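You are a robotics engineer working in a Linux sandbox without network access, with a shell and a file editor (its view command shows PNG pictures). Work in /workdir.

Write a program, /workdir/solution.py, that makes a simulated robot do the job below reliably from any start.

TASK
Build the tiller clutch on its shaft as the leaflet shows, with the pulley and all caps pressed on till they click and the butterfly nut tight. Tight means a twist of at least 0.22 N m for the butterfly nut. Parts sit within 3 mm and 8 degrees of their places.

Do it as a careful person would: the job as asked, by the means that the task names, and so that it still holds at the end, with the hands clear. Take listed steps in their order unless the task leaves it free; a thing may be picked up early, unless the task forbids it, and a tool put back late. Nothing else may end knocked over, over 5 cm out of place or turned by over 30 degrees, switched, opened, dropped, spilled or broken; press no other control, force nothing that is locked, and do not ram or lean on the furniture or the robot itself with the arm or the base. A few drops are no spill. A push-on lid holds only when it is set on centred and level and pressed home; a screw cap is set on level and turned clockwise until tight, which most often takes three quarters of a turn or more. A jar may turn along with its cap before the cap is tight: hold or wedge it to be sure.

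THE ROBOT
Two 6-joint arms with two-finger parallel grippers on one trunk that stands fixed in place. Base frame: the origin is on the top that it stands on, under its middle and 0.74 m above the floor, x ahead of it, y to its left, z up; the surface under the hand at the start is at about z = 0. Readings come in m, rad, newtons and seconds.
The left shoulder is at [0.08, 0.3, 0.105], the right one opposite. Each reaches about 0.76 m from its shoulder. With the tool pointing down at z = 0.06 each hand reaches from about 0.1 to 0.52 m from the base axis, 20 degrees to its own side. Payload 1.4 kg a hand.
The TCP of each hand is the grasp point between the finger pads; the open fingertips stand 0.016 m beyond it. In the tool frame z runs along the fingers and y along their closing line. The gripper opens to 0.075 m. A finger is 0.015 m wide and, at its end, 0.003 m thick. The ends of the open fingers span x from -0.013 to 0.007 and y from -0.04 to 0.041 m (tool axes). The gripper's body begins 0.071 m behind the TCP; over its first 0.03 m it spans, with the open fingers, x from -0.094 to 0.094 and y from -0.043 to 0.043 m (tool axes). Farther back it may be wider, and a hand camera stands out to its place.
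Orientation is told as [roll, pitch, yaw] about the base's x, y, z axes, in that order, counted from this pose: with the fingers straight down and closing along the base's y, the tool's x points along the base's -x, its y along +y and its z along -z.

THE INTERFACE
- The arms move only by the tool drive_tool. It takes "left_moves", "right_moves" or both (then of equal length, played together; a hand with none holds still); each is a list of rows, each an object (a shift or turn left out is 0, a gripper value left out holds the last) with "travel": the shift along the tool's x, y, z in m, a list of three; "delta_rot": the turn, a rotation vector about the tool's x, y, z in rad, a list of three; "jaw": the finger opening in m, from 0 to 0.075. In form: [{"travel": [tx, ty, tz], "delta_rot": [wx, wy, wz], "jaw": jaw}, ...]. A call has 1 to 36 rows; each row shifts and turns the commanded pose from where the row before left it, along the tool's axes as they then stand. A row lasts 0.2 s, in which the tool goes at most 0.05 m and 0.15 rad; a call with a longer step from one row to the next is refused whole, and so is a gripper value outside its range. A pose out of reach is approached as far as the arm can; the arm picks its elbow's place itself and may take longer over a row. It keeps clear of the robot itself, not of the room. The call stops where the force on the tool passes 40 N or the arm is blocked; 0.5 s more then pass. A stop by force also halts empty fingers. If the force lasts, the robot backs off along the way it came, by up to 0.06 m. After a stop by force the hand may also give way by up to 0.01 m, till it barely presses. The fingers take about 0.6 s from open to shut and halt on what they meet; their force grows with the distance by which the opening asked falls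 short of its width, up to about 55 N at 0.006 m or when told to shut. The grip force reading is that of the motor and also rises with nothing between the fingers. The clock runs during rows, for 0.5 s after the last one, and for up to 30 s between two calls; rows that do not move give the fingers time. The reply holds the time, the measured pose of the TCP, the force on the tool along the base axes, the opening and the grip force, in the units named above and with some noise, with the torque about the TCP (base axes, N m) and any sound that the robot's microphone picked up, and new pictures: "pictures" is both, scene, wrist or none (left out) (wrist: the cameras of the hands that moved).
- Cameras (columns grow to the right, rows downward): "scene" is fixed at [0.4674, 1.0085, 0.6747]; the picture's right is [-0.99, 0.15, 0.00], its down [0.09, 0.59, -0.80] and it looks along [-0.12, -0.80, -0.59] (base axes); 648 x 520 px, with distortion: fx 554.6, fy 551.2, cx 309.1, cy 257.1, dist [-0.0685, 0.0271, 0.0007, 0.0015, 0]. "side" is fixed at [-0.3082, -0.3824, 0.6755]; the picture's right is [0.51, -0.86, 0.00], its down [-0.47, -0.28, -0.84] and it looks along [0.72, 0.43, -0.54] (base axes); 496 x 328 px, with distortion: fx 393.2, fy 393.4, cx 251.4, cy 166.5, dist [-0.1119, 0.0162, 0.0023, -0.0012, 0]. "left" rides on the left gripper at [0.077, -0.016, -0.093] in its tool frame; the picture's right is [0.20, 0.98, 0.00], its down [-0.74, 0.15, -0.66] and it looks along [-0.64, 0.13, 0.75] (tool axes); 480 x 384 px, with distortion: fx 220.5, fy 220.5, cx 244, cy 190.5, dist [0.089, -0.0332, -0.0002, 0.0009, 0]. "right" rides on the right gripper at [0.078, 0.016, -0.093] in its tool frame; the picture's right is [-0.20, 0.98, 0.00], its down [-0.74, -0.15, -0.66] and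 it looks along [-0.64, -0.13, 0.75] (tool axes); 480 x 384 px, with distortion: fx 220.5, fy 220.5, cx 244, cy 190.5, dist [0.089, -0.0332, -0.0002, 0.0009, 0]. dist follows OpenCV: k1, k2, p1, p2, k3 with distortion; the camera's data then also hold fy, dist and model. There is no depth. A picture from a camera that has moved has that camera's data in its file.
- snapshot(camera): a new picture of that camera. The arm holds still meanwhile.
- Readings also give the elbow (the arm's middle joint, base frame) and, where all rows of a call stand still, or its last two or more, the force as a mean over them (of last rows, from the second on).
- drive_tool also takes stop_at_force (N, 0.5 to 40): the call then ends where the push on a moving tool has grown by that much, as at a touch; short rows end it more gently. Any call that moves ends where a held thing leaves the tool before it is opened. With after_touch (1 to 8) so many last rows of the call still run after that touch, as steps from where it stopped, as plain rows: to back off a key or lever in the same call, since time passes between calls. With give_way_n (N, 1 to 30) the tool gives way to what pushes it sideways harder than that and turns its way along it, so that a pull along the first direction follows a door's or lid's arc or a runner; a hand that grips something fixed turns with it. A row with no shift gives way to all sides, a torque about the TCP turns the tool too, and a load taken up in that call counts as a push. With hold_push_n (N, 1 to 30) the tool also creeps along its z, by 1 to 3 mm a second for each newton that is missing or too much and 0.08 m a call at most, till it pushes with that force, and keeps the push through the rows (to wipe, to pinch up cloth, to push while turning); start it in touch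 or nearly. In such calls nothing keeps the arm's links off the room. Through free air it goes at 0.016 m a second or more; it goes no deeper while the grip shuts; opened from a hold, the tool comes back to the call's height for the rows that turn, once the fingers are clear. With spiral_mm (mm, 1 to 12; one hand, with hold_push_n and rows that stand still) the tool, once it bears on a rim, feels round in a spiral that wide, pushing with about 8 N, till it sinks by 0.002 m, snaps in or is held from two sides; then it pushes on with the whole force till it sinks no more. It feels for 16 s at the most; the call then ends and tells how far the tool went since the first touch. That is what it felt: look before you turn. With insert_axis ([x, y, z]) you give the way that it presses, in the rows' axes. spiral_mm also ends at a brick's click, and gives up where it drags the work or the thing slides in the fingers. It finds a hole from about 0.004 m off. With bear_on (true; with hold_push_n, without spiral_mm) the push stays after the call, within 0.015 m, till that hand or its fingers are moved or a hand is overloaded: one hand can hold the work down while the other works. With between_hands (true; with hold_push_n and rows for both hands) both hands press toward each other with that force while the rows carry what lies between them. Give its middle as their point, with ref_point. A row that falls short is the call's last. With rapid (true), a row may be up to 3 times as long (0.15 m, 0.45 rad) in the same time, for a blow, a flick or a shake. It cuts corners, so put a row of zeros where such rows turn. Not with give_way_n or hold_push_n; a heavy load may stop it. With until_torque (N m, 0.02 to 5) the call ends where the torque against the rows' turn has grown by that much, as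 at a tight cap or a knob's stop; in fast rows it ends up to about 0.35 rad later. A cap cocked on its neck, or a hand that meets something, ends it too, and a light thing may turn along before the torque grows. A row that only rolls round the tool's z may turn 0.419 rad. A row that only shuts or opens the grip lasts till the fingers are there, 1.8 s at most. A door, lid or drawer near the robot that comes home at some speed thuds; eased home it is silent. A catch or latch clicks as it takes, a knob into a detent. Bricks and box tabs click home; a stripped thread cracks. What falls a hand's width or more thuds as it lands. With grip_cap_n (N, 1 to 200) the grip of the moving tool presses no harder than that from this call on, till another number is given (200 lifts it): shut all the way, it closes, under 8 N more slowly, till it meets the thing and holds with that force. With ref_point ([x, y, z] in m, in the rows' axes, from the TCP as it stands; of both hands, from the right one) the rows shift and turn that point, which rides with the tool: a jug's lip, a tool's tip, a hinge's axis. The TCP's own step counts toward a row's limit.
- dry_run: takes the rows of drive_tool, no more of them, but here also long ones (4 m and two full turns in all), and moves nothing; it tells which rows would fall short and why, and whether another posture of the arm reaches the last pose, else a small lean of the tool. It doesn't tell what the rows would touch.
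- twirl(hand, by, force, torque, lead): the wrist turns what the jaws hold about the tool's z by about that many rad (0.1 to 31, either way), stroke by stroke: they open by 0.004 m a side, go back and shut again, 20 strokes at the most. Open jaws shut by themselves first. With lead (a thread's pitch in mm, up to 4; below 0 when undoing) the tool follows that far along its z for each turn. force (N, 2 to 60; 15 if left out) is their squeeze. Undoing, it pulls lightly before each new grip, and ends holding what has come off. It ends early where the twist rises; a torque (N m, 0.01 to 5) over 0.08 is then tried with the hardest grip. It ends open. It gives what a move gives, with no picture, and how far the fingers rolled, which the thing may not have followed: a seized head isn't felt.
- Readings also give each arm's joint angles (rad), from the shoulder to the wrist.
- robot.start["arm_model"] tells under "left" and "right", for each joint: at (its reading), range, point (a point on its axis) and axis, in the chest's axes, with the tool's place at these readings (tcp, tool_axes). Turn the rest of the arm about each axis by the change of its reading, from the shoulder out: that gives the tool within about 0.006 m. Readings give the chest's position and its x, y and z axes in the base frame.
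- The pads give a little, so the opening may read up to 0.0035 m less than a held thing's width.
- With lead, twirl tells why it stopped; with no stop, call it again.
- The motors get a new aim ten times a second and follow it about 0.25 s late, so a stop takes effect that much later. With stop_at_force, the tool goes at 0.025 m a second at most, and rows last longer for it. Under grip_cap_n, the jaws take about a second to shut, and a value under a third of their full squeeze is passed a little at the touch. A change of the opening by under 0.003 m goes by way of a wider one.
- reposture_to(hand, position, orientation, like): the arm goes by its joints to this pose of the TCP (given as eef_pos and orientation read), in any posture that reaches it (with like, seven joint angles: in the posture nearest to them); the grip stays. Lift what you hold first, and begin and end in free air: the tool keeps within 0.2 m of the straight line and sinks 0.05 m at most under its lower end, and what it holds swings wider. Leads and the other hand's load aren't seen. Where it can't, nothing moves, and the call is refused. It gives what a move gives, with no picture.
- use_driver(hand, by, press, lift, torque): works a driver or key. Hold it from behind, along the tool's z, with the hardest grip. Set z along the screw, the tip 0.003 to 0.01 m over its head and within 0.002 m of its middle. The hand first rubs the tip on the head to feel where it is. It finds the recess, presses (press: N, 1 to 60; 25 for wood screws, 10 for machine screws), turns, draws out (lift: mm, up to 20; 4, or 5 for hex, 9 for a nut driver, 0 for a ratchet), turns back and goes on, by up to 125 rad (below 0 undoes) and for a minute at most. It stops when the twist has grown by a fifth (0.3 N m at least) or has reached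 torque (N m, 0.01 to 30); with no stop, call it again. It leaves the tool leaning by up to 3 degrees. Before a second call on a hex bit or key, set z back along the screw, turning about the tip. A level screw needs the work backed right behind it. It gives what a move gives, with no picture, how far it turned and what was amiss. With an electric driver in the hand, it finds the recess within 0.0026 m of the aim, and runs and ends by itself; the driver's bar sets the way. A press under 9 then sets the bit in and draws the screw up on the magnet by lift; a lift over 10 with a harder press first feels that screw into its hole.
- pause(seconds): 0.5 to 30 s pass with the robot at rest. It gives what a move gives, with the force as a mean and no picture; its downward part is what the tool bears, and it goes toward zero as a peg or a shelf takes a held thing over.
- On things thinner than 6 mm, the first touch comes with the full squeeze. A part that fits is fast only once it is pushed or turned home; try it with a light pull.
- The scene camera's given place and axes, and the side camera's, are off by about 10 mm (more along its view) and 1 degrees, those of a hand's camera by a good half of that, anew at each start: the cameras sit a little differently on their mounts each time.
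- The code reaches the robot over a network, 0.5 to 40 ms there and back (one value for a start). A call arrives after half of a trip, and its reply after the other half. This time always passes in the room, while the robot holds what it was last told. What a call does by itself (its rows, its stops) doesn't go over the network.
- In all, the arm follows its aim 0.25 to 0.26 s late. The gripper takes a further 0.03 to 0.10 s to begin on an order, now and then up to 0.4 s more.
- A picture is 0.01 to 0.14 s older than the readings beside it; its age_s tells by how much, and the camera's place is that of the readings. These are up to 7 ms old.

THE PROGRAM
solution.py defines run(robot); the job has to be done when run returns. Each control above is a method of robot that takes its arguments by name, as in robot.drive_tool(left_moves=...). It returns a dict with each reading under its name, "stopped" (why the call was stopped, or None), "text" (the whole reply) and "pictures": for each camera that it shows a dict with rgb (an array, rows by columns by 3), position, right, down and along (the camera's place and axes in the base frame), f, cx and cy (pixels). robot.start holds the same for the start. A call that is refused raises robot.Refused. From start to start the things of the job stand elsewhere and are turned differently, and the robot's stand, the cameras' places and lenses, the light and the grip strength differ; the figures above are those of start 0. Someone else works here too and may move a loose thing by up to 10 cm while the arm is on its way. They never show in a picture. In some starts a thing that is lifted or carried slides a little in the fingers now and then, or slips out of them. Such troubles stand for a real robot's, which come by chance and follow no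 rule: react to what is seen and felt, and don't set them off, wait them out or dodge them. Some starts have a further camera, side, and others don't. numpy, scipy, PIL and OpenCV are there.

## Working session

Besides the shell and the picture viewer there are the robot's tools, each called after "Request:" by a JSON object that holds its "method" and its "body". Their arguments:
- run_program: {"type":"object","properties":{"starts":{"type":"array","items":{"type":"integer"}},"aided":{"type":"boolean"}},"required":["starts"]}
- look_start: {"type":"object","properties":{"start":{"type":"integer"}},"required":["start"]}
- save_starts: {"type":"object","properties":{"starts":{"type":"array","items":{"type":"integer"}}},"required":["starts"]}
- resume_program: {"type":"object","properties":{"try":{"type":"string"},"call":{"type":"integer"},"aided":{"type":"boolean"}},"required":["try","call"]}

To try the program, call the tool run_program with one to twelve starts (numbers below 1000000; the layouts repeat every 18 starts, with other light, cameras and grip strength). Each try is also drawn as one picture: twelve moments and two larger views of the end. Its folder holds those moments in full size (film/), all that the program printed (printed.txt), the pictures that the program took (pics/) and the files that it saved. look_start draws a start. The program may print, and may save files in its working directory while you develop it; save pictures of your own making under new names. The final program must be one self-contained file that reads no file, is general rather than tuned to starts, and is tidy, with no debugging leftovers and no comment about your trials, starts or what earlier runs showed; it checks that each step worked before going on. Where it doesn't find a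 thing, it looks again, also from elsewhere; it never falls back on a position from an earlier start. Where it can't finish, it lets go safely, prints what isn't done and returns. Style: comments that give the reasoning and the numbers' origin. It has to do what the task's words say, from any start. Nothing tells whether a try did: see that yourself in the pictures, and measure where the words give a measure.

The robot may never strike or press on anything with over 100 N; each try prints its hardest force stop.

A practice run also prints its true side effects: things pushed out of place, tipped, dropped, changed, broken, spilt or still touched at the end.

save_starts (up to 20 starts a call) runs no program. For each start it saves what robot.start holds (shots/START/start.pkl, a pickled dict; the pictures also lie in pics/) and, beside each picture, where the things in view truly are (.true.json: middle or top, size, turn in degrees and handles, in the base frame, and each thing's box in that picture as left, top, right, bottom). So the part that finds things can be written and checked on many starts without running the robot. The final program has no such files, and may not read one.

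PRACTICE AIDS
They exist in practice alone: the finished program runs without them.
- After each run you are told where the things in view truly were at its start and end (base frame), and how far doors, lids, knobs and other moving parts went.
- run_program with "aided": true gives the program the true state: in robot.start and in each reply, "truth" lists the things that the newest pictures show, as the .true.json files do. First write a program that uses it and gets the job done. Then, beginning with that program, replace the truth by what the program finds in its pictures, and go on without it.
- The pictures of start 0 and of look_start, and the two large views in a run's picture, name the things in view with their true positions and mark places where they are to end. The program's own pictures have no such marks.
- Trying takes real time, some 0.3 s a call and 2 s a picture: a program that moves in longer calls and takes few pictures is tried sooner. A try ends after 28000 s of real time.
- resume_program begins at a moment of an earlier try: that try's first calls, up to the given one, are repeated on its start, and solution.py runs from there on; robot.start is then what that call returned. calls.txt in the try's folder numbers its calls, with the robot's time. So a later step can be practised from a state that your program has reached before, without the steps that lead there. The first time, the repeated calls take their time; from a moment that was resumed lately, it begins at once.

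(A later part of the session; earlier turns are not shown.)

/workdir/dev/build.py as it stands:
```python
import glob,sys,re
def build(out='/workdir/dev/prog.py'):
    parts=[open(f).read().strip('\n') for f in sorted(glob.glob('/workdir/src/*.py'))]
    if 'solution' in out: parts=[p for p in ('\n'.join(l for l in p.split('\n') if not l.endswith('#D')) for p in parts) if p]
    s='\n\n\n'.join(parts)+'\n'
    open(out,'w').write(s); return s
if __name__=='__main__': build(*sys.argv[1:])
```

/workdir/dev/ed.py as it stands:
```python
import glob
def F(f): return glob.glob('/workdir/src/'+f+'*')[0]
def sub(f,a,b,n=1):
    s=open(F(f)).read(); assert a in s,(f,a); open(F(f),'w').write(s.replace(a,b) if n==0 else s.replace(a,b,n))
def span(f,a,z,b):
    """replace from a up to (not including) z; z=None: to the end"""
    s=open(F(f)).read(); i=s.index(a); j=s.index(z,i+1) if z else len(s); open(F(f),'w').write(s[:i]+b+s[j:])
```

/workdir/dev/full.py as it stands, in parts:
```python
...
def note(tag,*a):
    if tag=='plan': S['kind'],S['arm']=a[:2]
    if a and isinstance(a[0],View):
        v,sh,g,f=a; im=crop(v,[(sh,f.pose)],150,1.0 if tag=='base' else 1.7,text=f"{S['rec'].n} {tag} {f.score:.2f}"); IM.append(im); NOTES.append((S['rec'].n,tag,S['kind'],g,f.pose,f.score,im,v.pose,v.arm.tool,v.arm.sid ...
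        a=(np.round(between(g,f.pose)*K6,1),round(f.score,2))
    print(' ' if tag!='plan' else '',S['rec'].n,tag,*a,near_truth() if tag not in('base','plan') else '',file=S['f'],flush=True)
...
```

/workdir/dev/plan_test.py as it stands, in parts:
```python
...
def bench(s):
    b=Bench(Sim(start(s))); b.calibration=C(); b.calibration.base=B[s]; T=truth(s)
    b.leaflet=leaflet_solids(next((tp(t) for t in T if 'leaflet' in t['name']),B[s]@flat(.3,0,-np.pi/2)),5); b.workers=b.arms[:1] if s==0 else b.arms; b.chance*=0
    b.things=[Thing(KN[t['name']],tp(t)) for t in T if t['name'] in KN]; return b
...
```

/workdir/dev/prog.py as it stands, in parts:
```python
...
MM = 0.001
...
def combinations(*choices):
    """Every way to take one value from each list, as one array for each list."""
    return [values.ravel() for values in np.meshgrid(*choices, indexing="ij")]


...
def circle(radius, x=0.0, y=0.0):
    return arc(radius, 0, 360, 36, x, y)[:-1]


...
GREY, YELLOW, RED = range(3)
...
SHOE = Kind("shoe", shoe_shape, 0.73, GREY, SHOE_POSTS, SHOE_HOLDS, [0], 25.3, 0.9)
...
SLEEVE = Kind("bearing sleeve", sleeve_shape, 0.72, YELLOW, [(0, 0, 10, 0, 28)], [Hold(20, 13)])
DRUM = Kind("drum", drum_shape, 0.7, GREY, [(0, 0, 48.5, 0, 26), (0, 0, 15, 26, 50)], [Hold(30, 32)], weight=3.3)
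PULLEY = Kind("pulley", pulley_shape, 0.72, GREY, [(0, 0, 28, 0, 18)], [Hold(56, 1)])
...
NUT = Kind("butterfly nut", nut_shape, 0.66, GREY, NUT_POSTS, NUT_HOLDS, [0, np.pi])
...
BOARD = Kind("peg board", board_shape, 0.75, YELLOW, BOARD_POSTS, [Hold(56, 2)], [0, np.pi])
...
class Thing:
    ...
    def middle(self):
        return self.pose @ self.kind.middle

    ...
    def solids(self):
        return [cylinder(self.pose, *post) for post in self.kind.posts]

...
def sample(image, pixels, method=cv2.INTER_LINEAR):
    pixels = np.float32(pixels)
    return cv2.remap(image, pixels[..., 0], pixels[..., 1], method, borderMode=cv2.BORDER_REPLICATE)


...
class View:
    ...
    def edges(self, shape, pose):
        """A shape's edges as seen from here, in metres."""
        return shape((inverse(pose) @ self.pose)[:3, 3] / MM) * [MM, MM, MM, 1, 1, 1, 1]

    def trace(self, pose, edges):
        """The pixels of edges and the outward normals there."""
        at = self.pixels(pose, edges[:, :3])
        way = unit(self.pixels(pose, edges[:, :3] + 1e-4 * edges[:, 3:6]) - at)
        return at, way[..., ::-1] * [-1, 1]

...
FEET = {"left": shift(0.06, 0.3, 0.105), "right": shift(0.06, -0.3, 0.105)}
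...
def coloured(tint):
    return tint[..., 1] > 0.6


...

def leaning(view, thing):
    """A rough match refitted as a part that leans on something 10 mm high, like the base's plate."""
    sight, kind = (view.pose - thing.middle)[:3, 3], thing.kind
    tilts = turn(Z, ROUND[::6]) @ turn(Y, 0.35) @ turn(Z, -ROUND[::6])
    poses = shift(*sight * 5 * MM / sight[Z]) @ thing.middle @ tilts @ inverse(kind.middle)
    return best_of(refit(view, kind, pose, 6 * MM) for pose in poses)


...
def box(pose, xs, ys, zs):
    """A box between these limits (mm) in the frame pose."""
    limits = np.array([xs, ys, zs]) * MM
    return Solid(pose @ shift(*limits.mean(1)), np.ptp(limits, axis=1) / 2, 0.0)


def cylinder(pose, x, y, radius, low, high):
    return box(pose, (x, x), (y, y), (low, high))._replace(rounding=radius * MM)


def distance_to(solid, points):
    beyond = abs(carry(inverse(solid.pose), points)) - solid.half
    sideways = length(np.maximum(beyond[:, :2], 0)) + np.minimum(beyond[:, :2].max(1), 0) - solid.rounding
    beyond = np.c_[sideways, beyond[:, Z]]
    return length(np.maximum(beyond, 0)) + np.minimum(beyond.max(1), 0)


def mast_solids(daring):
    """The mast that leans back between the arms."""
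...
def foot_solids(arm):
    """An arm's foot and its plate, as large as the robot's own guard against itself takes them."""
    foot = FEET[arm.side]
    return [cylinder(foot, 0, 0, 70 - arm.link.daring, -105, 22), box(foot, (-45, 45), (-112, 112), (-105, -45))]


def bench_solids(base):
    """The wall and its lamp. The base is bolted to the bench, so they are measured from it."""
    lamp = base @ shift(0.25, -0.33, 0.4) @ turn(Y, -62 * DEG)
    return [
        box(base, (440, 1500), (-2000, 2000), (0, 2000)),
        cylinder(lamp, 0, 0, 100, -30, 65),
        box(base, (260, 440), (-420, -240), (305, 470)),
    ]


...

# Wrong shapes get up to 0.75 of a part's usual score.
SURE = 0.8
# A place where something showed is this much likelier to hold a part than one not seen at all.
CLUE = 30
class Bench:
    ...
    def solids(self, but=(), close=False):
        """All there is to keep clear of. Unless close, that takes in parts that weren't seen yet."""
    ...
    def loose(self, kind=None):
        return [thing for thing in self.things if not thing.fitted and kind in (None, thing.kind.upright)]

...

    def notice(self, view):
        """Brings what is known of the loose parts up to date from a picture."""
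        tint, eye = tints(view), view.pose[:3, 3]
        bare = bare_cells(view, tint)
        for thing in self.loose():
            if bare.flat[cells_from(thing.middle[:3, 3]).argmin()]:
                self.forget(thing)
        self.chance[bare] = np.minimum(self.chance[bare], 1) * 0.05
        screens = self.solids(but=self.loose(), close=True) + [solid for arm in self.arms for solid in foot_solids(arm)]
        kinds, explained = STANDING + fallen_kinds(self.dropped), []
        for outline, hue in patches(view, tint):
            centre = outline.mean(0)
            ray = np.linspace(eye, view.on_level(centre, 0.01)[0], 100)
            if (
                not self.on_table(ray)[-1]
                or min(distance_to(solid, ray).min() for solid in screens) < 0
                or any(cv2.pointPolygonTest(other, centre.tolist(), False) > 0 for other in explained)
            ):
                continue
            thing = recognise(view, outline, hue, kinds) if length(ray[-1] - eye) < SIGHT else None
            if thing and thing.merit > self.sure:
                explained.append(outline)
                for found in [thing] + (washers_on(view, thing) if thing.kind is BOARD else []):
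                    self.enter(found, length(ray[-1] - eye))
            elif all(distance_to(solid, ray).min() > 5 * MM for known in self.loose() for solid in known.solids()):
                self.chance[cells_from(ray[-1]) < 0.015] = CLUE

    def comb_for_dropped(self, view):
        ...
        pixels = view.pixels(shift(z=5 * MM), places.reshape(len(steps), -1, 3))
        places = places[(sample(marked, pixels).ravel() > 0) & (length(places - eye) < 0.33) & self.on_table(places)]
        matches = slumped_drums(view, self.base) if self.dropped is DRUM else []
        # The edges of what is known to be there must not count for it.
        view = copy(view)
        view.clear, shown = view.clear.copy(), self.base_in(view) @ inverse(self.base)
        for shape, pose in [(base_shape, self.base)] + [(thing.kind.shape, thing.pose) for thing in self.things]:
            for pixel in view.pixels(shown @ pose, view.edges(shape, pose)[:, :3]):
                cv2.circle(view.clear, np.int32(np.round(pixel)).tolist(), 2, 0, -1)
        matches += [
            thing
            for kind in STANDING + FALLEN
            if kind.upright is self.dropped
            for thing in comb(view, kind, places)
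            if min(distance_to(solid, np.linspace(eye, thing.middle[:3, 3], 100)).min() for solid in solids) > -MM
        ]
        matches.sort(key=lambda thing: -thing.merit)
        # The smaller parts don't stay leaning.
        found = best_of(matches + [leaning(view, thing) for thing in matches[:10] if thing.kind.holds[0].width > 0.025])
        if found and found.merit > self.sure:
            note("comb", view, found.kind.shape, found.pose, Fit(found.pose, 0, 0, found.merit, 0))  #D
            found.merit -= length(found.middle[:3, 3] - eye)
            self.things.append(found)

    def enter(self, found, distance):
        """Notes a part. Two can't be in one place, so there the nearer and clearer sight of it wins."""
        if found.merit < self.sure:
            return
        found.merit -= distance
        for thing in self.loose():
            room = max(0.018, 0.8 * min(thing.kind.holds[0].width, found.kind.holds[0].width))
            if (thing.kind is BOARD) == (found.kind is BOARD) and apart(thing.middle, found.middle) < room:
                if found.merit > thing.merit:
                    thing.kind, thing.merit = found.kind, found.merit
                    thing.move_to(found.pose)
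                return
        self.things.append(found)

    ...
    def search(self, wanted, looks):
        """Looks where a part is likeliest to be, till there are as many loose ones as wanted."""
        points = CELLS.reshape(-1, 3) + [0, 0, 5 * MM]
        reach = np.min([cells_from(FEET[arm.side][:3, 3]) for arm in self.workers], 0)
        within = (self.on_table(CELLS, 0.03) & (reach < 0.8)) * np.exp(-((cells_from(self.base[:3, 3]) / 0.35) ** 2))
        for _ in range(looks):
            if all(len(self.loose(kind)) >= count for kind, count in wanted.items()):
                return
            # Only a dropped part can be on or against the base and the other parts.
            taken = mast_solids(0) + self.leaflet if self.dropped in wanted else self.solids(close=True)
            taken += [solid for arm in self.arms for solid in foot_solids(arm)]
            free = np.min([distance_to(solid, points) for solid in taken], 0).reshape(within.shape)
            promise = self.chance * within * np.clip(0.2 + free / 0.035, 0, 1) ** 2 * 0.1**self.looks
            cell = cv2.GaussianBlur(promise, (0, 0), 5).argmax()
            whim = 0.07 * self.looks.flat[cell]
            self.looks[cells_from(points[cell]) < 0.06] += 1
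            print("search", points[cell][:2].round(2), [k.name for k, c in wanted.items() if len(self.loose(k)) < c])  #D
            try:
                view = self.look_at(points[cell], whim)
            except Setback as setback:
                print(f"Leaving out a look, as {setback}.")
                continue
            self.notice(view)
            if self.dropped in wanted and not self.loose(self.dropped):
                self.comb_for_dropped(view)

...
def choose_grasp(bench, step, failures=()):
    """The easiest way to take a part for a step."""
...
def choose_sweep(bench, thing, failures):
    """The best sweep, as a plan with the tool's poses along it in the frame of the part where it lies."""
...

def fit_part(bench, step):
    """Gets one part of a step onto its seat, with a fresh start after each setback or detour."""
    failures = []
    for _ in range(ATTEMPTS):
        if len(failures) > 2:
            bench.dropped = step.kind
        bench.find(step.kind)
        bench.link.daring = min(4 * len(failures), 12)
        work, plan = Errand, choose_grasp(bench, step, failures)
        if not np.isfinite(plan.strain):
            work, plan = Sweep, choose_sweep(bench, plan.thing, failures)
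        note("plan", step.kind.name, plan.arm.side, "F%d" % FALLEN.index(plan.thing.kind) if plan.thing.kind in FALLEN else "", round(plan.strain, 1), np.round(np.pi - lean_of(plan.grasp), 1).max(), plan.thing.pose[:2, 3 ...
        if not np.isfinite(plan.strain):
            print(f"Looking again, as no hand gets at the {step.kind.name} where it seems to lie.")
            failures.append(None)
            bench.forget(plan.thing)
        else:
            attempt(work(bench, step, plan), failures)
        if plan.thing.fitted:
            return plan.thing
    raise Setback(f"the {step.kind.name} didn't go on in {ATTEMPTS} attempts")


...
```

```bash
cd /workdir; cat src/40_arm.py; grep -n "SHEET\|def leaflet_shape" -A0 src/*.py; sed -n '/^SHEET/,$p' src/25_parts.py
```

```text
# --------------------------------------------------------------------------------------------
# An arm: where it truly is, how it moves, and what its camera sees.
# --------------------------------------------------------------------------------------------

# What sets the true hand apart from the read one, and how large each error is on this robot.
ZERO, FOOT, SAG, PLAY, MOUNT = (slice(i, i + 6) for i in range(0, 30, 6))
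USUAL_ERRORS = np.zeros(30)
USUAL_ERRORS[SAG] = np.array([0, 0.1, 0.1, 0.15, 0.15, 0]) * DEG
USUAL_ERRORS[PLAY] = np.array([-0.13, -0.03, -0.03, -0.03, -0.07, -0.12]) * DEG
ERROR_SIZES = np.r_[
    np.full(6, 2 * DEG),
    [8 * MM, 8 * MM, 6 * MM, 0.7 * DEG, 0.7 * DEG, 0.01 * DEG],
    np.full(6, 0.1 * DEG),
    np.array([0.08, 0.03, 0.03, 0.05, 0.06, 0.1]) * DEG,
    [6 * MM] * 3 + [0.3 * DEG] * 3,
]
# What this model leaves unexplained at each joint.
JOINT_NOISE = np.array([0.06, 0.05, 0.05, 0.08, 0.08, 0.1]) * DEG
# A motor turns this far to either side while it takes up its gear's play.
PLAY_WIDTH = 0.2 * DEG
# Friction holds each joint this far behind its aim; the motors pull with so many N m per rad.
LAG = np.array([0.25, 0.65, 0.5, 0.3, 0.3, 0.35]) * DEG
STIFFNESS = np.array([80, 80, 80, 40, 15, 15])
# The readings are nearly right in this posture, whatever the joints' zeros are off by.
MIDWAY = posture(shift(0.3) @ DOWNWARD)
LEVERS = np.c_[(links(MIDWAY + 1e-6 * np.eye(6))[-1] - links(MIDWAY)[-1])[:, :2, 3] / 1e-6, np.zeros((6, 4))]
FEET = {"left": shift(0.06, 0.3, 0.105), "right": shift(0.06, -0.3, 0.105)}


class Setback(Exception):
    """A step didn't work this time."""


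class Arm:
    def __init__(self, side, link):
        self.side, self.link = side, link
        self.errors = USUAL_ERRORS.copy()
        self.play = np.zeros(6)
        self.q = None
        self.read(link.robot.start)
        self.mount = inverse(self.told) @ View(link.robot.start["pictures"][side]).pose
        self.aim, self.jaw = self.told, WIDEST
        self.bias, self.burden = np.zeros(6), 0.0
        self.fingers = Fit(np.eye(4), None, np.zeros((6, 6)), 0.0, 0)

    def read(self, reply):
        self.told = shift(*reply[f"{self.side}_eef_pos"])
        self.told[:3, :3] = Rotation.from_euler("xyz", reply[f"{self.side}_orientation"]).as_matrix() @ DOWNWARD[:3, :3]
        angles = np.array(reply[f"{self.side}_joint angles"])
        mirror = 1 if self.side == "right" else -1
        q = (angles[[0, 1, 3, 4, 5, 6]] - [0, 0, 0, 0, np.pi / 2, 0]) * [mirror, 1, 1, 1, mirror, mirror]
        # The joint angles are rounded more coarsely than the position, so it refines them.
        weights = np.array([10, 10, 10, 1, 1, 1])
        miss = between(self.told_tool(q + 1e-5 * np.eye(7, 6)), self.told) * weights
        gain = (miss[6] - miss[:6]).T / 1e-5
        q = q + np.linalg.solve(gain.T @ gain + 0.1 * np.eye(6), gain.T @ miss[6])
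        if self.q is not None:
            self.play = np.clip(self.play + (q - self.q) / PLAY_WIDTH, -1, 1)
        self.q = q
        self.opening = reply[f"{self.side}_opening"]
        self.force = np.array(reply.get(f"{self.side}_mean force", reply[f"{self.side}_contact_force"]))
        self.torque = np.array(reply[f"{self.side}_wrist_torque"])

    def told_tool(self, q):
        return FEET[self.side] @ links(q)[-1]

    def foot(self, errors):
        return FEET[self.side] @ motion(errors[..., FOOT] - errors[..., ZERO] @ LEVERS)

    def frames(self, q, play=0.0, errors=None):
        """The true frames of the links in the room when the motors read q."""
        errors = self.errors if errors is None else errors
        true = q + errors[..., ZERO] + errors[..., SAG] * weight_on_joints(q) + errors[..., PLAY] * play
        foot = self.foot(errors)
        return [foot @ frame for frame in links(true)]

    def camera(self, q, play=0.0, errors=None):
        errors = self.errors if errors is None else errors
        return self.frames(q, play, errors)[-1] @ motion(errors[..., MOUNT]) @ self.mount

    @property
    def eye(self):
        """The camera's pose in the tool's frame."""
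        return motion(self.errors[MOUNT]) @ self.mount

    @property
    def tool(self):
        return self.frames(self.q, self.play)[-1]

    def solve(self, tool):
        """The motor angles that truly bring the tool from where it is to this pose in the room."""
        q = posture(inverse(self.foot(self.errors)) @ tool) - self.errors[ZERO]
        q = q - self.errors[SAG] * weight_on_joints(q)
        ahead = q - self.q - self.errors[PLAY] * self.play
        return q - self.errors[PLAY] * np.clip(self.play + 2 * ahead / PLAY_WIDTH, -1, 1)

    def drive(self, postures=(), rest=0, **options):
        """One call that leads the motors' aim through these postures, then rests so many rows."""
        poses = np.concatenate([[self.aim], self.told_tool(np.reshape(postures, (-1, 6)))])
        poses = np.concatenate([poses[:1], *map(line, poses, poses[1:])] + [poses[-1:]] * rest)
        steps = np.round(between(poses[:-1], poses[1:]), 8).tolist()
        rows = [{"travel": step[:3], "delta_rot": step[3:], "jaw": float(self.jaw)} for step in steps]
        reply = self.link.call("drive_tool", **{f"{self.side}_moves": rows}, **options)
        stopped = reply["stopped"] or "out of reach" * ("out of reach" in reply["text"])
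        self.aim = poses[-1]
        # Either of these sets the aims of both arms back to where their tools are.
        for arm in self.link.arms if stopped else ():
            arm.aim = arm.told
        return stopped

    def set_jaw(self, opening, **options):
        self.jaw = min(max(opening, 0.0), WIDEST)
        self.drive(rest=3, **options)

    def follow(self, path, pace=1.0, free=True):
        """Goes through these postures, easing in and out so that the soft joints don't swing.

        Each joint is aimed ahead by its lag and by what the burden (N) bends it. Half of what a
        free move still misses is kept as a bias for the next.
        """
        path = densely(np.r_[[self.q], path], 0.01)
        poses = self.told_tool(path)
        steps = between(poses[:-1], poses[1:])
        effort = np.max([length(steps[:, :3]) / 0.04, length(steps[:, 3:]) / 0.115, abs(np.diff(path, axis=0)).max(1) / 0.15], 0)
        marks = np.r_[0, np.cumsum(effort / pace)]
        count = int(np.ceil(marks[-1] + min(2, 2 * marks[-1]))) or 1
        speed = np.minimum(1, np.minimum(np.arange(count) + 1, count - np.arange(count)) / 3)
        stops = np.cumsum(speed) / speed.sum() * marks[-1]
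        rows = np.transpose([np.interp(stops, marks, joint) for joint in path.T])
        lag = LAG * np.tanh(np.diff(np.r_[[self.q], rows], axis=0) / (0.02 * DEG))
        aims = rows + lag + self.bias + self.give(rows, -self.burden)
        for batch in np.array_split(np.arange(count), count // 31 + 1):
            stopped = self.drive(aims[batch])
            miss = between(self.told, self.told_tool(rows[batch[-1]]))
            if stopped or free and (length(miss[:3]) > 0.02 or length(miss[3:]) > 0.1):
                raise Setback(f"the {self.side} arm didn't get through ({stopped or 'it fell short'})")
        if free:
            self.bias = np.clip(self.bias + 0.5 * (rows[-1] - self.q), -1.5 * DEG, 1.5 * DEG)

    def slide(self, tool, pace=0.5, free=True):
        """Goes straight to a true pose."""
        path = self.solve(line(self.tool, tool, 0.005))
        if leeway(path).min() < -0.02:
            raise Setback(f"the {self.side} arm can't reach there")
        self.follow(path, pace, free)

    def settle(self, tool):
        """Goes slowly to a true pose in free air, and again while sticking joints leave it over 2 mm off.

        Gives how far off it is. The bias that builds up against a sticking joint is not kept.
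        """
        biases = []
        for _ in range(5):
            self.slide(tool, 0.2)
            biases.append(self.bias)
            off = length((self.tool - tool)[:3, 3])
            if off < 2 * MM:
                break
        self.bias = biases[0]
        return off

    def give(self, q, push):
        """How far beyond postures to aim for the fingertips to push straight down (N).

        Aiming straight below would also push sideways, since the wrist is the softest joint.
        """
        heights = (self.frames(q[..., None, :] + 1e-5 * np.eye(7, 6))[-1] @ shift(z=0.01))[..., Z, 3]
        return push * (heights[..., 6:] - heights[..., :6]) / 1e-5 / STIFFNESS

    def bear(self, push=0.0):
        """Pushes straight down on what the fingers hold; with no push, takes the strain out of the arm."""
        aims = [posture(inverse(FEET[self.side]) @ self.aim), self.q + self.bias + self.give(self.q, push)]
        self.drive(densely(np.array(aims), 0.02)[1:], rest=2)

    def look(self, picture=None):
        view = View(picture or self.link.snapshot(self.side), self.camera(self.q, self.play))
        view.arm, view.q, view.play = self, self.q, self.play
        corners = finger_corners(self.opening)
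        rack = np.transpose(combinations((-94, 8), (-80, 0, 80), (-56, -90))) * MM
        for piece in [rack] + [finger[i : i + 2] for finger in corners for i in range(len(finger) - 1)]:
            outline = cv2.convexHull(np.int32(np.round(view.pixels(self.tool, piece.reshape(-1, 3)))))
            cv2.fillConvexPoly(view.clear, outline, 0)
            cv2.polylines(view.clear, [outline], True, 0, 3)
        return view

    def see_own_fingers(self, picture):
        """Finds how the camera sits on its mount from where the open fingers show."""
        view, shape = View(picture, self.mount), partial(finger_shape, self.opening)
        poses = shift(*combinations(*[np.arange(-18, 18.1, 1.5) * MM] * 3))
        first = poses[view.scan(shape, poses, 1.8).argmax()]
        doubt = spread(ERROR_SIZES[MOUNT][:3], ERROR_SIZES[MOUNT][3:], self.mount)
        fit = view.fit(shape, np.eye(4), doubt, first=first)
        if fit.score > 0.5:
            self.fingers, self.errors[MOUNT] = fit, between(fit.pose, np.eye(4))


def densely(path, step):
    """A path of postures with more of them put in, at most step (rad) apart."""
    pieces = [np.linspace(a, b, int(abs(b - a).max() / step) + 2)[1:] for a, b in zip(path, path[1:])]
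    return np.concatenate([path[:1], *pieces])


def line(first, last, step=0.046):
    """Poses along the straight way from one pose to another, without the first; at most a row apart."""
    move = between(first, last)
    count = int(max(length(move[:3]) / step, length(move[3:]) / (3.2 * step))) + 1
    return first @ motion(np.arange(1, count + 1)[:, None] / count * move)


class Link:
    """The connection to the robot; it keeps both arms' readings up to date and counts the clicks."""

    def __init__(self, robot):
        self.robot = robot
        self.arms = [Arm(side, self) for side in FEET]
        self.clicks = 0
        # How many mm nearer than usual a hand may go to the robot itself, whose own guard stops it short
        # of a touch. Other things may be neared by half as much.
        self.daring = 0

    def call(self, name, **arguments):
        try:
            reply = getattr(self.robot, name)(**arguments)
        except self.robot.Refused as refusal:
            raise Setback(f"{name} was refused: {refusal}") from refusal
        for arm in self.arms:
            if f"{arm.side}_eef_pos" in reply:
                arm.read(reply)
        # A part snaps as it takes, and pops if it comes off again.
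        sounds = str(reply.get("heard"))
        self.clicks += sounds.count("snap") - sounds.count("pop")
        return reply

    def snapshot(self, camera):
        return self.call("snapshot", camera=camera)["pictures"][camera]


Sighting = namedtuple("Sighting", "arm q play pose whitening")


class Calibration:
    """Finds both arms' errors and the base's place together, from pictures of the base."""

    def __init__(self, arms, base):
        self.arms, self.sightings = arms, []
        self.place = np.r_[base[:2, 3], yaw_of(base)]
        self.sizes = np.r_[ERROR_SIZES, ERROR_SIZES, 0.02, 0.02, 5 * DEG]
        self.doubt = np.diag(self.sizes**2)
        self.adjust()

    @property
    def base(self):
        return flat(*self.place)

    def columns(self, arm):
        return np.r_[30 * self.arms.index(arm) + np.arange(30), 60:63]

    def predict(self, arm, q, play):
        """The base's pose in the camera's frame, and how it changes with each unknown."""
        state = np.r_[arm.errors, self.place] + 1e-6 * np.eye(34, 33)[:, None]
        seen = inverse(arm.camera(q, play, state[..., :30])) @ flat(state[..., 30], state[..., 31], state[..., 32])
        return seen[33], np.moveaxis(between(seen[33], seen[:33]), 0, -1) / 1e-6

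    def wobble(self, view):
        """The covariance that the joints' noise gives to the base's pose in a view."""
        seen = inverse(view.arm.camera(view.q + JOINT_NOISE * np.eye(7, 6), view.play)) @ self.base
        moves = between(seen[6], seen[:6])
        return moves.T @ moves + spread(0.1 * MM, 0.02 * DEG)

    def doubt_in(self, view):
        gain, columns = self.predict(view.arm, view.q[None], view.play)[1][0], self.columns(view.arm)
        return gain @ self.doubt[np.ix_(columns, columns)] @ gain.T + self.wobble(view)

    def news(self, arm, q):
        """How much a sight of the base from each posture would tell; from 0.2 m it is good to 0.4 mm."""
        poses, gain = self.predict(arm, q, np.zeros(6))
        columns, far = self.columns(arm), length(poses[:, :3, 3])[:, None] / 0.2
        gain = gain / np.where(np.arange(6) < 3, 0.4 * MM * far**2, 0.12 * DEG * far)[..., None]
        return np.linalg.slogdet(np.eye(6) + gain @ self.doubt[np.ix_(columns, columns)] @ np.swapaxes(gain, 1, 2))[1]

    def add(self, view, fit):
        noise = np.linalg.inv(fit.information + np.eye(6)) + self.wobble(view)
        whitening = np.linalg.cholesky(np.linalg.inv(noise)).T
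        self.sightings.append(Sighting(view.arm, view.q, view.play, inverse(view.pose) @ fit.pose, whitening))
        self.adjust()

    def adjust(self):
        """Least squares over all sightings; those that disagree with the rest count for less."""
        for round_ in range(3):
            state = np.concatenate([arm.errors for arm in self.arms] + [self.place])
            normal = np.diag(self.sizes**-2.0)
            pull = normal @ (np.r_[USUAL_ERRORS, USUAL_ERRORS, self.place] - state)
            for arm in self.arms:
                columns = self.columns(arm)
                mount = columns[MOUNT]
                normal[np.ix_(mount, mount)] += arm.fingers.information
                pull[mount] += arm.fingers.information @ (between(arm.fingers.pose, np.eye(4)) - arm.errors[MOUNT])
                own = [sighting[1:] for sighting in self.sightings if sighting.arm is arm]
                if own:
                    q, play, poses, whitening = map(np.array, zip(*own))
                    seen, gain = self.predict(arm, q, play)
                    miss, gain = (whitening @ between(seen, poses)[..., None])[..., 0], whitening @ gain
                    trust = 1 / (1 + (round_ > 0) * np.square(miss).sum(1) / 30)
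                    normal[np.ix_(columns, columns)] += np.einsum("n,nij,nik->jk", trust, gain, gain)
                    pull[columns] += np.einsum("n,nij,ni->j", trust, gain, miss)
            self.doubt = np.linalg.inv(normal)
            state = state + self.doubt @ pull
            self.place = state[60:]
            for arm in self.arms:
                arm.errors = state[self.columns(arm)[:30]]
src/25_parts.py:129:SHEET = shift(0, -0.095, 0.003) @ turn(X, 62 * DEG)
src/25_parts.py:130:SHEET_HEIGHT = 297
--
src/25_parts.py:133:def leaflet_shape(eye):
src/25_parts.py:134:    edges = loop(rectangle(210, SHEET_HEIGHT / 2) + [0, SHEET_HEIGHT / 2], 0, BRIGHTER, 7)
src/25_parts.py:135:    return np.c_[carry(SHEET, edges[:, :3] * MM) / MM, edges[:, 3:6] @ SHEET[:3, :3].T, edges[:, 6]]
--
src/60_room.py:65:        box(leaflet @ SHEET, sides, (-3, SHEET_HEIGHT + 3), (-4 - 1.5 * spare, 0.7 * spare)),
SHEET = shift(0, -0.095, 0.003) @ turn(X, 62 * DEG)
SHEET_HEIGHT = 297


def leaflet_shape(eye):
    edges = loop(rectangle(210, SHEET_HEIGHT / 2) + [0, SHEET_HEIGHT / 2], 0, BRIGHTER, 7)
    return np.c_[carry(SHEET, edges[:, :3] * MM) / MM, edges[:, 3:6] @ SHEET[:3, :3].T, edges[:, 6]]
```

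```bash
cd /workdir; cat src/86_far.py src/87_nut.py
```

```text
# --------------------------------------------------------------------------------------------
# Parts that lie too far out to be gripped. Laid low on its side, the hand reaches 8 cm farther,
# and the straight front edge of its lower finger sweeps such a part along an arc: inward if
# there is reach to spare for that, else over toward the other arm.
# --------------------------------------------------------------------------------------------

# Up to this far from an arm's foot any part can be gripped.
EASY_REACH = 0.6
# How far along its arc the finger is; it comes down a little short of the part.
SWEEP = np.linspace(-0.012, 0.14, 10)
# With this opening the upper finger passes over the part and the gripper's body clears the table.
SWEEP_OPENING = 0.04


def choose_sweep(bench, thing, failures):
    """The best sweep, as a plan with the tool's poses along it in the frame of the part where it lies."""
    radius = max(np.hypot(x - thing.kind.middle[X, 3] / MM, y) + size for x, y, size, _, _ in thing.kind.posts) * MM
    side, inward, pitch, overlap, arc_radius = combinations(
        (-1, 1), np.array([-5, 0, 5, 12, 20, 30, 45]) * DEG, np.array([66, 71, 75]) * DEG, (8 * MM, 14 * MM), (0.75, 0.25)
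    )
    # The tool in a frame that lies on the table under the part, with x along the hand.
    tools = hand_at(0, pitch) @ turn(Z, side * np.pi / 2)
    corners = carry(tools[:, None, None], finger_corners(SWEEP_OPENING))
    tip, lowest = corners[:, :, 0].min((1, 2)), corners[..., Z].min((1, 2, 3))
    tools = shift(overlap - tip[:, X], -side * (radius + FINGER_FRONT * MM), -lowest) @ tools
    # Pushed near the fingertip, a part may slip off it; pushed high up, it may topple.
    risk = 0.03 / overlap + 3 * (tip[:, Z] - lowest + overlap * np.cos(pitch)) / radius
    solids, plans = bench.solids([thing], close=True), []
    for arm in bench.workers:
        out = (thing.middle - FEET[arm.side])[:, 3]
        centre = flat(*thing.middle[:2, 3], np.arctan2(out[Y], out[X]) + side * inward) @ shift(-arc_radius)
        places = centre @ turn(Z, np.outer(SWEEP, side / arc_radius)) @ shift(arc_radius)
        room = np.min([distance_to(solid, places[2:, :, :3, 3].reshape(-1, 3) + [0, 0, 4 * MM]) for solid in solids], 0)
        left = np.min([apart(places[-1], FEET[worker.side]) for worker in bench.workers], 0) - EASY_REACH
        cost = strain(arm, places[::3] @ tools, solids, SWEEP_OPENING, APPROACH).max(0) + risk + 100 * np.maximum(left, 0)
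        cost += reluctance(bench, arm, failures, cost.shape) + 20 * (room.reshape(-1, len(cost)) < radius).sum(0)
        plans.append(Plan(cost.min(), thing, arm, None, inverse(thing.pose) @ (places @ tools)[:, cost.argmin()]))
    return min(plans, key=lambda plan: plan.strain)


class Sweep(Errand):
    def carry_out(self):
        arm, thing = self.arm, self.thing
        tools = thing.pose @ self.grasp
        self.hover_over(tools[0], SWEEP_OPENING)
        # At full stretch the arm's model errs by some 4 mm in height.
        view = arm.look()
        seen = refit(view, self.kind, thing.pose, 0.03, 4 * MM)
        note("confirm", view, self.kind.shape, thing.pose, Fit(seen.pose, 0, 0, seen.merit, 0))  #D
        if seen.merit < 0.55:
            self.bench.forget(thing)
            raise Setback(f"the {self.kind.name} doesn't show where it was")
        moved = (seen.middle - thing.middle)[:3, 3]
        thing.pose, thing.merit, tools = seen.pose, 0, shift(*moved) @ tools
        if length(moved) > 0.012 or leeway(arm.solve(tools)).min() < 0:
            raise Setback(f"the {self.kind.name} lies differently than it seemed")
        arm.settle(shift(z=0.022) @ tools[0])
        # The finger rests lightly on the table all the way, which keeps it at the right height.
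        arm.slide(tools[0], 0.1, free=False)
        arm.bear(3)
        note("down", (between(tools[0], arm.tool)[:3] / MM).round(1), arm.force)  #D
        arm.burden = -1
        arm.follow(arm.solve(tools[1:]), 0.2, free=False)
        note("swept", (between(tools[-1], arm.tool)[:3] / MM).round(1), arm.force)  #D
        arm.burden = 0
        arm.bear()
        moved = arm.tool @ inverse(tools[1]) @ thing.pose
        thing.pose = shift(*(moved - thing.pose)[:2, 3]) @ thing.pose
        arm.slide(shift(z=APPROACH) @ tools[-3], 0.3)
# --------------------------------------------------------------------------------------------
# The butterfly nut. Over the shaft the hand can't always point straight down, so it swings
# round the shaft as it is, stroke by stroke. Closing fingers turn the nut to a grip on its hub
# or on its wing tips, however it stands.
# --------------------------------------------------------------------------------------------

# The wings span 39 mm.
CLEAR_OF_WINGS = 0.054
THREAD_PITCH = 1.5 * MM
# The nut runs with 0.04 N m. Readings err by up to 0.1 N m, hence the margin over 0.22 N m.
SEATED, TIGHT = 0.15, 0.38
STROKE_ROWS = 25
HUB = Hold(18, 3)


def choose_stroke(bench, nut, failures):
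    """The longest clockwise stroke round the nut, half a turn at most, as a plan with its tool poses."""
    headings = -np.arange(2 * STROKE_ROWS) * np.pi / STROKE_ROWS
    grasps = turn(Z, headings)[:, None] @ HUB.grasps
    strokes = (np.arange(len(headings))[:, None] + np.arange(STROKE_ROWS + 1)) % len(headings)
    plans = []
    for arm in bench.workers:
        cost = strain(arm, nut.pose @ grasps, bench.solids([nut], close=True), CLEAR_OF_WINGS, APPROACH)
        cost = np.maximum.accumulate(cost[strokes], 1) - np.arange(STROKE_ROWS + 1)[:, None]
        cost += 3 * reluctance(bench, arm, failures, cost.shape)
        first, rows, grasp = np.unravel_index(cost.argmin(), cost.shape)
        plans.append(Plan(cost.min(), nut, arm, HUB, grasps[strokes[first, : rows + 1], grasp]))
    return min(plans, key=lambda plan: plan.strain)


class Tightening(Errand):
    def height_seen(self):
        """Looks how high over its seat the nut is, and notes how its wings stand."""
        bench, nut = self.bench, self.thing
        self.arm.set_jaw(WIDEST)
        view = self.arm.look()
        seat = bench.base_in(view) @ inverse(bench.base) @ nut.pose
        doubt = spread([0.4 * MM, 0.4 * MM, 2 * MM], [0.01, 0.01, 0.05])
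        fits = []
        for yaw in np.arange(0, np.pi, 10 * DEG):
            poses = seat @ flat(0, 0, yaw, np.arange(-3, 12) * MM)
            fits.append(view.fit(NUT.outline, poses[view.scan(NUT.outline, poses).argmax()], doubt, (2, 2)))
        fit = max(fits, key=lambda fit: fit.score)
        note("verify", view, NUT.outline, seat, fit)  #D
        nut.pose = nut.pose @ turn(Z, yaw_of(inverse(seat) @ fit.pose))
        return (fit.pose - seat)[Z, 3]

    def carry_out(self):
        """Runs the nut down with a light grip; once it is seated, one stroke with a firm grip tightens it."""
        arm, stroke = self.arm, self.thing.pose @ self.grasp
        middle = len(stroke) // 2
        self.hover_over(stroke[middle], WIDEST)
        height = max(self.height_seen(), 0)
        arm.jaw = CLEAR_OF_WINGS
        arm.slide(shift(z=height) @ stroke[middle])
        squeeze, torque = 20, SEATED
        for _ in range(40):
            path = arm.solve(shift(z=height) @ stroke)
            arm.follow(path[length(path - arm.q).argmin() :: -1])
            arm.set_jaw(0, grip_cap_n=squeeze)
            stopped = arm.drive((path + arm.bias + arm.give(path, 3))[1:], until_torque=torque)
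            note("stroke", len(stroke), arm.opening, arm.force, arm.torque, stopped[:60])  #D
            self.release()
            height = max(height - THREAD_PITCH * len(stroke) / STROKE_ROWS / 2, 0)
            if "torque" in stopped:
                if torque == TIGHT:
                    break
                squeeze, torque = 200, TIGHT
        else:
            raise Setback("the butterfly nut doesn't come tight")
        at = length(path - arm.q).argmin()
        arm.follow(path[np.linspace(at, middle, abs(at - middle) + 1).astype(int)])
        arm.slide(shift(z=APPROACH) @ stroke[middle])
        if self.height_seen() > 3 * MM:
            raise Setback("the butterfly nut is tight, but seems to be short of its seat")

    def release(self):
        self.arm.bear()
        self.arm.set_jaw(CLEAR_OF_WINGS)

    def back_off(self):
        self.release()
        super().back_off()
```

```bash
cd /workdir/dev; cat > /tmp/e1.py <<'EOF'
from ed import *
sub('70','''# Wrong shapes get up to 0.75 of a part's usual score.
SURE = 0.8
''','''# Wrong shapes get up to 0.76 of a part's usual score; those of the larger parts, standing, up to 0.58.
SURE, SURE_IF_DISTINCT = 0.8, 0.63
DISTINCT = (SHOE, SLEEVE, DRUM, PULLEY, NUT, BOARD)
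''')
sub('70','''        screens = self.solids(but=self.loose(), close=True) + [solid for arm in self.arms for solid in foot_solids(arm)]
''','''        screens = self.solids(but=self.loose(), close=True) + TRUE_FEET
''')
sub('70','''            if thing and thing.merit > self.sure:
''','''            if thing and self.believes(thing):
''')
sub('70','''        if found.merit < self.sure:
            return
''','''        if not self.believes(found):
            return
''')
sub('70','''    def notice(self, view):
''','''    def believes(self, found):
        return found.merit > (SURE_IF_DISTINCT if found.kind in DISTINCT else self.sure)

    def notice(self, view):
''')
sub('70','''            taken = mast_solids(0) + self.leaflet if self.dropped in wanted else self.solids(close=True)
            taken += [solid for arm in self.arms for solid in foot_solids(arm)]
''','''            taken = TRUE_FEET + (mast_solids(0) + self.leaflet if self.dropped in wanted else self.solids(close=True))
''')
sub('60','''def bench_solids(base):
''','''TRUE_FEET = [cylinder(foot, 0, 0, 48, -105, 22) for foot in FEET.values()]
TRUE_FEET += [box(foot, (-42, 42), (-108, 108), (-105, -90)) for foot in FEET.values()]


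def bench_solids(base):
''')
sub('70','''                cv2.circle(view.clear, np.int32(np.round(pixel)).tolist(), 2, 0, -1)
''','''                cv2.circle(view.clear, np.int32(np.round(pixel)).tolist(), 2, 0, -1)
        blank_out(view, self.leaflet[0])
''')
sub('70','''            if min(distance_to(solid, np.linspace(eye, thing.middle[:3, 3], 100)).min() for solid in solids) > -MM
''','''            if min(distance_to(solid, np.linspace(eye, thing.middle[:3, 3], 100)).min() for solid in solids) > -MM
            if kind.hue != GREY or coloured_share(view, tint, thing) < 0.55
''')
sub('55','''def leaning(view, thing):
''','''def blank_out(view, sheet):
    """Leaves a thin solid's face out of the picture. It may reach behind the camera, so it is taken point by point."""
    points = np.transpose(combinations(*np.linspace(-sheet.half, sheet.half, 80).T[:2], [0.0]))
    pixels = view.pixels(sheet.pose, points)
    pixels = pixels[(abs(pixels - view.centre) < 1.2 * view.centre).all(1)]
    if len(pixels):
        cv2.fillConvexPoly(view.clear, cv2.convexHull(np.int32(pixels)), 0)


def coloured_share(view, tint, thing):
    """How much of a part, just inside its edges, would be yellow or red if it lay there."""
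    at, normal = view.trace(thing.pose, view.edges(thing.kind.shape, thing.pose))
    return coloured(sample(tint, (at - 2 * normal)[None])).mean()


def leaning(view, thing):
''')
span('90','''        bench.link.daring = min(4 * len(failures), 12)
''','''        note("plan"''','''        work, plan = choose_work(bench, step, failures)
''')
sub('90','''def fit_part(bench, step):
''','''def choose_work(bench, step, failures):
    """A grip on a part or else a sweep of it; the hands get more daring with each failure, or if there is none."""
    for bench.link.daring in range(min(4 * len(failures), 12), 13, 4):
        work, plan = Errand, choose_grasp(bench, step, failures)
        if not np.isfinite(plan.strain):
            work, plan = Sweep, choose_sweep(bench, plan.thing, failures)
        if np.isfinite(plan.strain):
            break
    return work, plan


def fit_part(bench, step):
''')
EOF
python3 /tmp/e1.py 2>&1 || PYTHONPATH=. python3 /tmp/e1.py; python3 build.py; cat full.py harness.py rs.sh; cat t74.py | head -30
```

```text
Traceback (most recent call last):
  File "/tmp/e1.py", line 1, in <module>
    from ed import *
ModuleNotFoundError: No module named 'ed'
from harness import *
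NAMES={'shoe':'clutch shoe','drum':'clutch drum','pulley':'belt pulley'}
S=dict(rec=None,kind=None,b=None); IM=[]; NOTES=[]
def near_truth():
    b,rec=S['b'],S['rec']; a=S.get('arm'); T=[t for t in rec.log[-1].get('truth',[]) if t['name']==NAMES.get(S['kind'],S['kind'])]
    if not T or not a: return ''
    p=[x for x in b.arms if x.side==a][0].tool[:3,3]; t=min(T,key=lambda t:length(t['centre']-p)); return f"T{np.round(np.array(t['centre'])*1000).astype(int)} y{t['yaw']:.0f} t{t.get('tilt')}"
def note(tag,*a):
    if tag=='plan': S['kind'],S['arm']=a[:2]
    if a and isinstance(a[0],View):
        v,sh,g,f=a; im=crop(v,[(sh,f.pose)],150,1.0 if tag=='base' else 1.7,text=f"{S['rec'].n} {tag} {f.score:.2f}"); IM.append(im); NOTES.append((S['rec'].n,tag,S['kind'],g,f.pose,f.score,im,v.pose,v.arm.tool,v.arm.side,np.packbits(v.clear)))
        a=(np.round(between(g,f.pose)*K6,1),round(f.score,2))
    print(' ' if tag!='plan' else '',S['rec'].n,tag,*a,near_truth() if tag not in('base','plan') else '',file=S['f'],flush=True)
def say(*a): print(S['rec'].n,'!',*a,file=S['f'],flush=True); (a[0]!='search' and 'emul' not in a[0]) and print(S['rec'].n,' '.join(map(str,a)).replace('Trying again, as the ','')[:300 if 'File' in a[0] else 90])
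prog.note=note; prog.print=say
def ck(b,name):
    n=S['rec'].n; pickle.dump(b,open(f'ck{n}.pkl','wb')); print('== ck',n,name,round(max(r.get('clock',0) for r in S['rec'].log[-3:])),file=S['f'],flush=True)
def job(b,upto=None):
    for step in STEPS:
        while sum(t.fitted and t.kind is step.kind for t in b.things)<len(step.seats): ck(b,step.kind.name); fit_part(b,step)
        if step.kind is NUT and not getattr(b,'tight',0): ck(b,'tighten'); S['kind']=NUT.name; S['arm']='left'; tighten(b,[t for t in b.things if t.fitted and t.kind is NUT][0],step); b.tight=1
        if step.kind is upto: return
    ck(b,'done')
    for a in b.arms: b.park(a)
    print('DONE clicks',b.link.clicks)
def main(resume=None,body=job):
    def run(robot):
        rec=S['rec']=Rec(robot); S['f']=open('trace.txt','w'); NOTES.clear()
        try:
            if resume: b=S['b']=restore(rec,*resume)
            else:
                b=S['b']=Bench(rec); b.get_bearings(); ck(b,'bearings'); b.search({s.kind:len(s.seats) for s in STEPS},20)
            body(b)
        except Setback as e: say('GAVE UP',e)
        except Exception: say(traceback.format_exc()[-600:])
        pickle.dump(rec.log,open('log.pkl','wb')); pickle.dump(NOTES,open('notes.pkl','wb'))
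    return run
from dv import *
import traceback
class Rec:
    def __init__(s,robot,n0=0):
        s._r=robot; s.start=robot.start; s.Refused=robot.Refused; s.log=[dict(robot.start,name='start',args={},tag='')]; s.tag=''; s.n=n0; s.t={}
    def __getattr__(s,name):
        if name.startswith('_'): raise AttributeError(name)
        def f(**k):
            t=time.time(); s.n+=1
            try: r=getattr(s._r,name)(**k)
            except s.Refused as e: s.log.append(dict(name=name,args=k,tag=s.tag,refused=str(e),n=s.n)); raise
            a=s.t.setdefault(name,[0,0]); a[0]+=1; a[1]+=time.time()-t
            s.log.append(dict(r,name=name,args=k,tag=s.tag,n=s.n)); return r
        return f
    def __reduce__(s): return (type(None),())
    def save(s): pickle.dump(s.log,open('log.pkl','wb')); print({k:(a,round(b)) for k,(a,b) in s.t.items()},'cpu',round(time.process_time()))
def extra(r): return [l for l in r.get('text','').split('\n') if l and not l.startswith(('left_','right_','clock','chest','stops so')) and 'joints allow' not in l]
def checkpoint(b,name=''):
    n=b.link.robot.n; pickle.dump(b,open(f'ck{n}.pkl','wb')); print('== ck',n,name)
def kind_named(n): return {k.name:k for k in vars(prog).values() if type(k) is Kind}[n]
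def fallen(i): return FALLEN[i]
Kind.__reduce__=lambda k:(kind_named,(k.name,)) if k.upright is k else (fallen,(FALLEN.index(k),))
def restore(rec,run,n):
    b=pickle.load(open(glob.glob(f'/workdir/runs/{run}*/ck{n}.pkl')[0],'rb')); b.link.robot=rec
    if rec: rec.n=n
    if run<'036': b.calibration.old=b.base; b.calibration.adjust(); b.calibration.adjust(); D=b.base@inverse(b.calibration.old); b.leaflet=D@b.leaflet; [setattr(t,'pose',D@t.pose) for t in b.things]
    if run<'039':
        b.leaflet=leaflet_solids(b.leaflet,5); b.workers=b.arms; b.sure=SURE
        for a in b.arms: a.burden=0
        for t in b.things: t.detours=0
    b.link.daring=0; b.__dict__.setdefault("dropped",None)
    return b
def guarded(f):
    def run(robot):
        rec=Rec(robot)
        try: f(rec)
        except Exception: print(traceback.format_exc()[-900:])
        rec.save()
    return run
class Sim:
    """kinematic stand-in for offline tests"""
    Refused=KeyError
    def __init__(s,st): s.start=st
def track(L,side):
    a=[x for x in Link(Sim(L[0])).arms if x.side==side][0]; C=a.told.copy(); O=[]
    for i,r in enumerate(L):
        rows=r['args'].get(side+'_moves') if 'args' in r else None
        if rows:
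            for w in rows: C=C@motion(w.get('travel',[0]*3)+w.get('delta_rot',[0]*3))
            a.read(r); J=between(a.told_tool(a.q),a.told_tool(a.q+1e-6*np.eye(6)))/1e-6; R=a.told[:3,:3]
            O.append(np.r_[a.q,posture(inverse(FEET[side])@C),-J@np.r_[a.force@R,a.torque@R],i])
    return np.array(O)
class Replay:
    """gives the logged replies back, up to a call"""
    Refused=KeyError
    def __init__(s,L,upto,n=0): s.start=L[0]; s.L={r.get('n'):r for r in L}; s.n=n; s.upto=upto; s.log=[]
    def __getattr__(s,name):
        if name.startswith('_'): raise AttributeError(name)
        def f(**k):
            s.n+=1
            if s.n>s.upto: raise StopAsyncIteration
            assert s.L[s.n]['name']==name,(s.n,name); s.log.append(s.L[s.n]); return s.L[s.n]
        return f
# rs.sh run n : make solution.py resume from a checkpoint; no args: from the start
cd /workdir/dev && python3 build.py
if [ -z "$1" ]; then A=""; else A="resume=('$1',$2)"; fi
echo "import sys; sys.path.insert(0,'/workdir/dev'); import full; run=full.main($A)" > /workdir/solution.py
from t73 import *
def sharp(v):
    g=np.float32(v.rgb).mean(2); m=lambda s:np.percentile(length(np.dstack(np.gradient(cv2.GaussianBlur(g,(0,0),s)))),99.5); return m(.6)/m(2.5)
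R=[]; runs=[d.split('/')[-1] for d in sorted(glob.glob('/workdir/runs/04[2345]_*')+glob.glob('/workdir/runs/051_*'))][int(sys.argv[1])::2]
for run in runs:
    try: b,N,get=views(run)
    except Exception as e: print(run,e); continue
    L={r.get('n'):r for r in pickle.load(open(f'/workdir/runs/{run}/log.pkl','rb'))}
    first=min([int(l.split()[0]) for l in open(f'/workdir/runs/{run}/trace.txt') if ' plan ' in l] or [0])
    b.things=[]; screens=b.solids(close=True)
    for n in [n for n in N if n<=first]:
        v=get(n); t=tints(v); T=L[n].get('truth',[]); eye=v.pose[:3,3]; s=sharp(v)
        if not T: continue
        for o,h in patches(v,t):
            ray=np.linspace(eye,v.on_level(o.mean(0),.01)[0],100); d=length(ray[-1]-eye)
            if not d<SIGHT or not b.on_table(ray)[-1] or min(distance_to(x,ray).min() for x in screens)<0: continue
            th=recognise(v,o,h,STANDING)
            if not th or th.merit<.45: continue
            own=cv2.convexHull(np.float32(v.pixels(th.pose,v.edges(th.kind.shape,th.pose)[:,:3])))[:,0]; sh=cv2.intersectConvexConvex(own,o)[0]; iou=sh/(cv2.contourArea(own)+cv2.contourArea(o)-sh)
            x=min(T,key=lambda x:length(x['centre'][:2]-th.middle[:2,3])+(.03 if 'washer' in x['name'] and 'board' not in x['name'] else 0)); near=length(x['centre'][:2]-th.middle[:2,3])<.018
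            ok=near and th.kind.name in x['name'] and (th.kind is not SHOE or abs((yaw_of(th.pose)/DEG-x['yaw']+180)%360-180)<12)
            R.append((run,n,th.kind.name,float(th.merit),iou,d,s,float(np.median(v.colours[...,0][v.clear>0])),bool(ok),x['name'] if near else '-',crop(v,[(th.kind.shape,th.pose)],100,1.6,f'{th.merit:.2f} {iou:.2f}')))
pickle.dump(R,open(f't74_{sys.argv[1]}.pkl','wb')); print(len(R))
```

```bash
cd /workdir; grep -n "SURE_IF_DISTINCT\|TRUE_FEET\|blank_out\|coloured_share\|choose_work\|believes" src/*.py; sed -n '/^def choose_work/,/^def tighten/p' src/90_run.py; cd dev; python3 build.py; python3 -c "import prog; print('ok')"
```

```text
src/55_spotting.py:120:def blank_out(view, sheet):
src/55_spotting.py:129:def coloured_share(view, tint, thing):
src/60_room.py:51:TRUE_FEET = [cylinder(foot, 0, 0, 48, -105, 22) for foot in FEET.values()]
src/60_room.py:52:TRUE_FEET += [box(foot, (-42, 42), (-108, 108), (-105, -90)) for foot in FEET.values()]
src/70_bench.py:6:SURE, SURE_IF_DISTINCT = 0.8, 0.63
src/70_bench.py:169:    def believes(self, found):
src/70_bench.py:170:        return found.merit > (SURE_IF_DISTINCT if found.kind in DISTINCT else self.sure)
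src/70_bench.py:180:        screens = self.solids(but=self.loose(), close=True) + TRUE_FEET
src/70_bench.py:192:            if thing and self.believes(thing):
src/70_bench.py:218:        blank_out(view, self.leaflet[0])
src/70_bench.py:225:            if kind.hue != GREY or coloured_share(view, tint, thing) < 0.55
src/70_bench.py:237:        if not self.believes(found):
src/70_bench.py:282:            taken = TRUE_FEET + (mast_solids(0) + self.leaflet if self.dropped in wanted else self.solids(close=True))
src/90_run.py:23:def choose_work(bench, step, failures):
src/90_run.py:41:        work, plan = choose_work(bench, step, failures)
def choose_work(bench, step, failures):
    """A grip on a part or else a sweep of it; the hands get more daring with each failure, or if there is none."""
    for bench.link.daring in range(min(4 * len(failures), 12), 13, 4):
        work, plan = Errand, choose_grasp(bench, step, failures)
        if not np.isfinite(plan.strain):
            work, plan = Sweep, choose_sweep(bench, plan.thing, failures)
        if np.isfinite(plan.strain):
            break
    return work, plan


def fit_part(bench, step):
    """Gets one part of a step onto its seat, with a fresh start after each setback or detour."""
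    failures = []
    for _ in range(ATTEMPTS):
        if len(failures) > 2:
            bench.dropped = step.kind
        bench.find(step.kind)
        work, plan = choose_work(bench, step, failures)
        note("plan", step.kind.name, plan.arm.side, "F%d" % FALLEN.index(plan.thing.kind) if plan.thing.kind in FALLEN else "", round(plan.strain, 1), np.round(np.pi - lean_of(plan.grasp), 1).max(), plan.thing.pose[:2, 3].round(3))  #D
        if not np.isfinite(plan.strain):
            print(f"Looking again, as no hand gets at the {step.kind.name} where it seems to lie.")
            failures.append(None)
            bench.forget(plan.thing)
        else:
            attempt(work(bench, step, plan), failures)
        if plan.thing.fitted:
            return plan.thing
    raise Setback(f"the {step.kind.name} didn't go on in {ATTEMPTS} attempts")


def tighten(bench, nut, step):
ok
```

```bash
cd /workdir; grep -n "comb" runs/053_start13[03]/trace.txt | head -20; ls runs | tail -14; df -h /workdir | tail -1
```

```text
runs/053_start130/trace.txt:48:  128 comb [0. 0. 0. 0. 0. 0.] 1.03 
runs/053_start130/trace.txt:53:  132 comb [-0.  0.  0.  0.  0.  0.] 0.99 
runs/053_start130/trace.txt:96:  216 comb [0. 0. 0. 0. 0. 0.] 1.0 
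runs/053_start133/trace.txt:71:  217 comb [ 0. -0. -0.  0.  0.  0.] 0.83 
runs/053_start133/trace.txt:111:  284 comb [ 0. -0.  0.  0.  0.  0.] 0.81 
051_start123
052_start119
053_start124
053_start125
053_start126
053_start127
053_start128
053_start129
053_start130
053_start131
053_start132
053_start133
053_start134
053_start135
/dev/vda        252G   15G   67G  18% /
```

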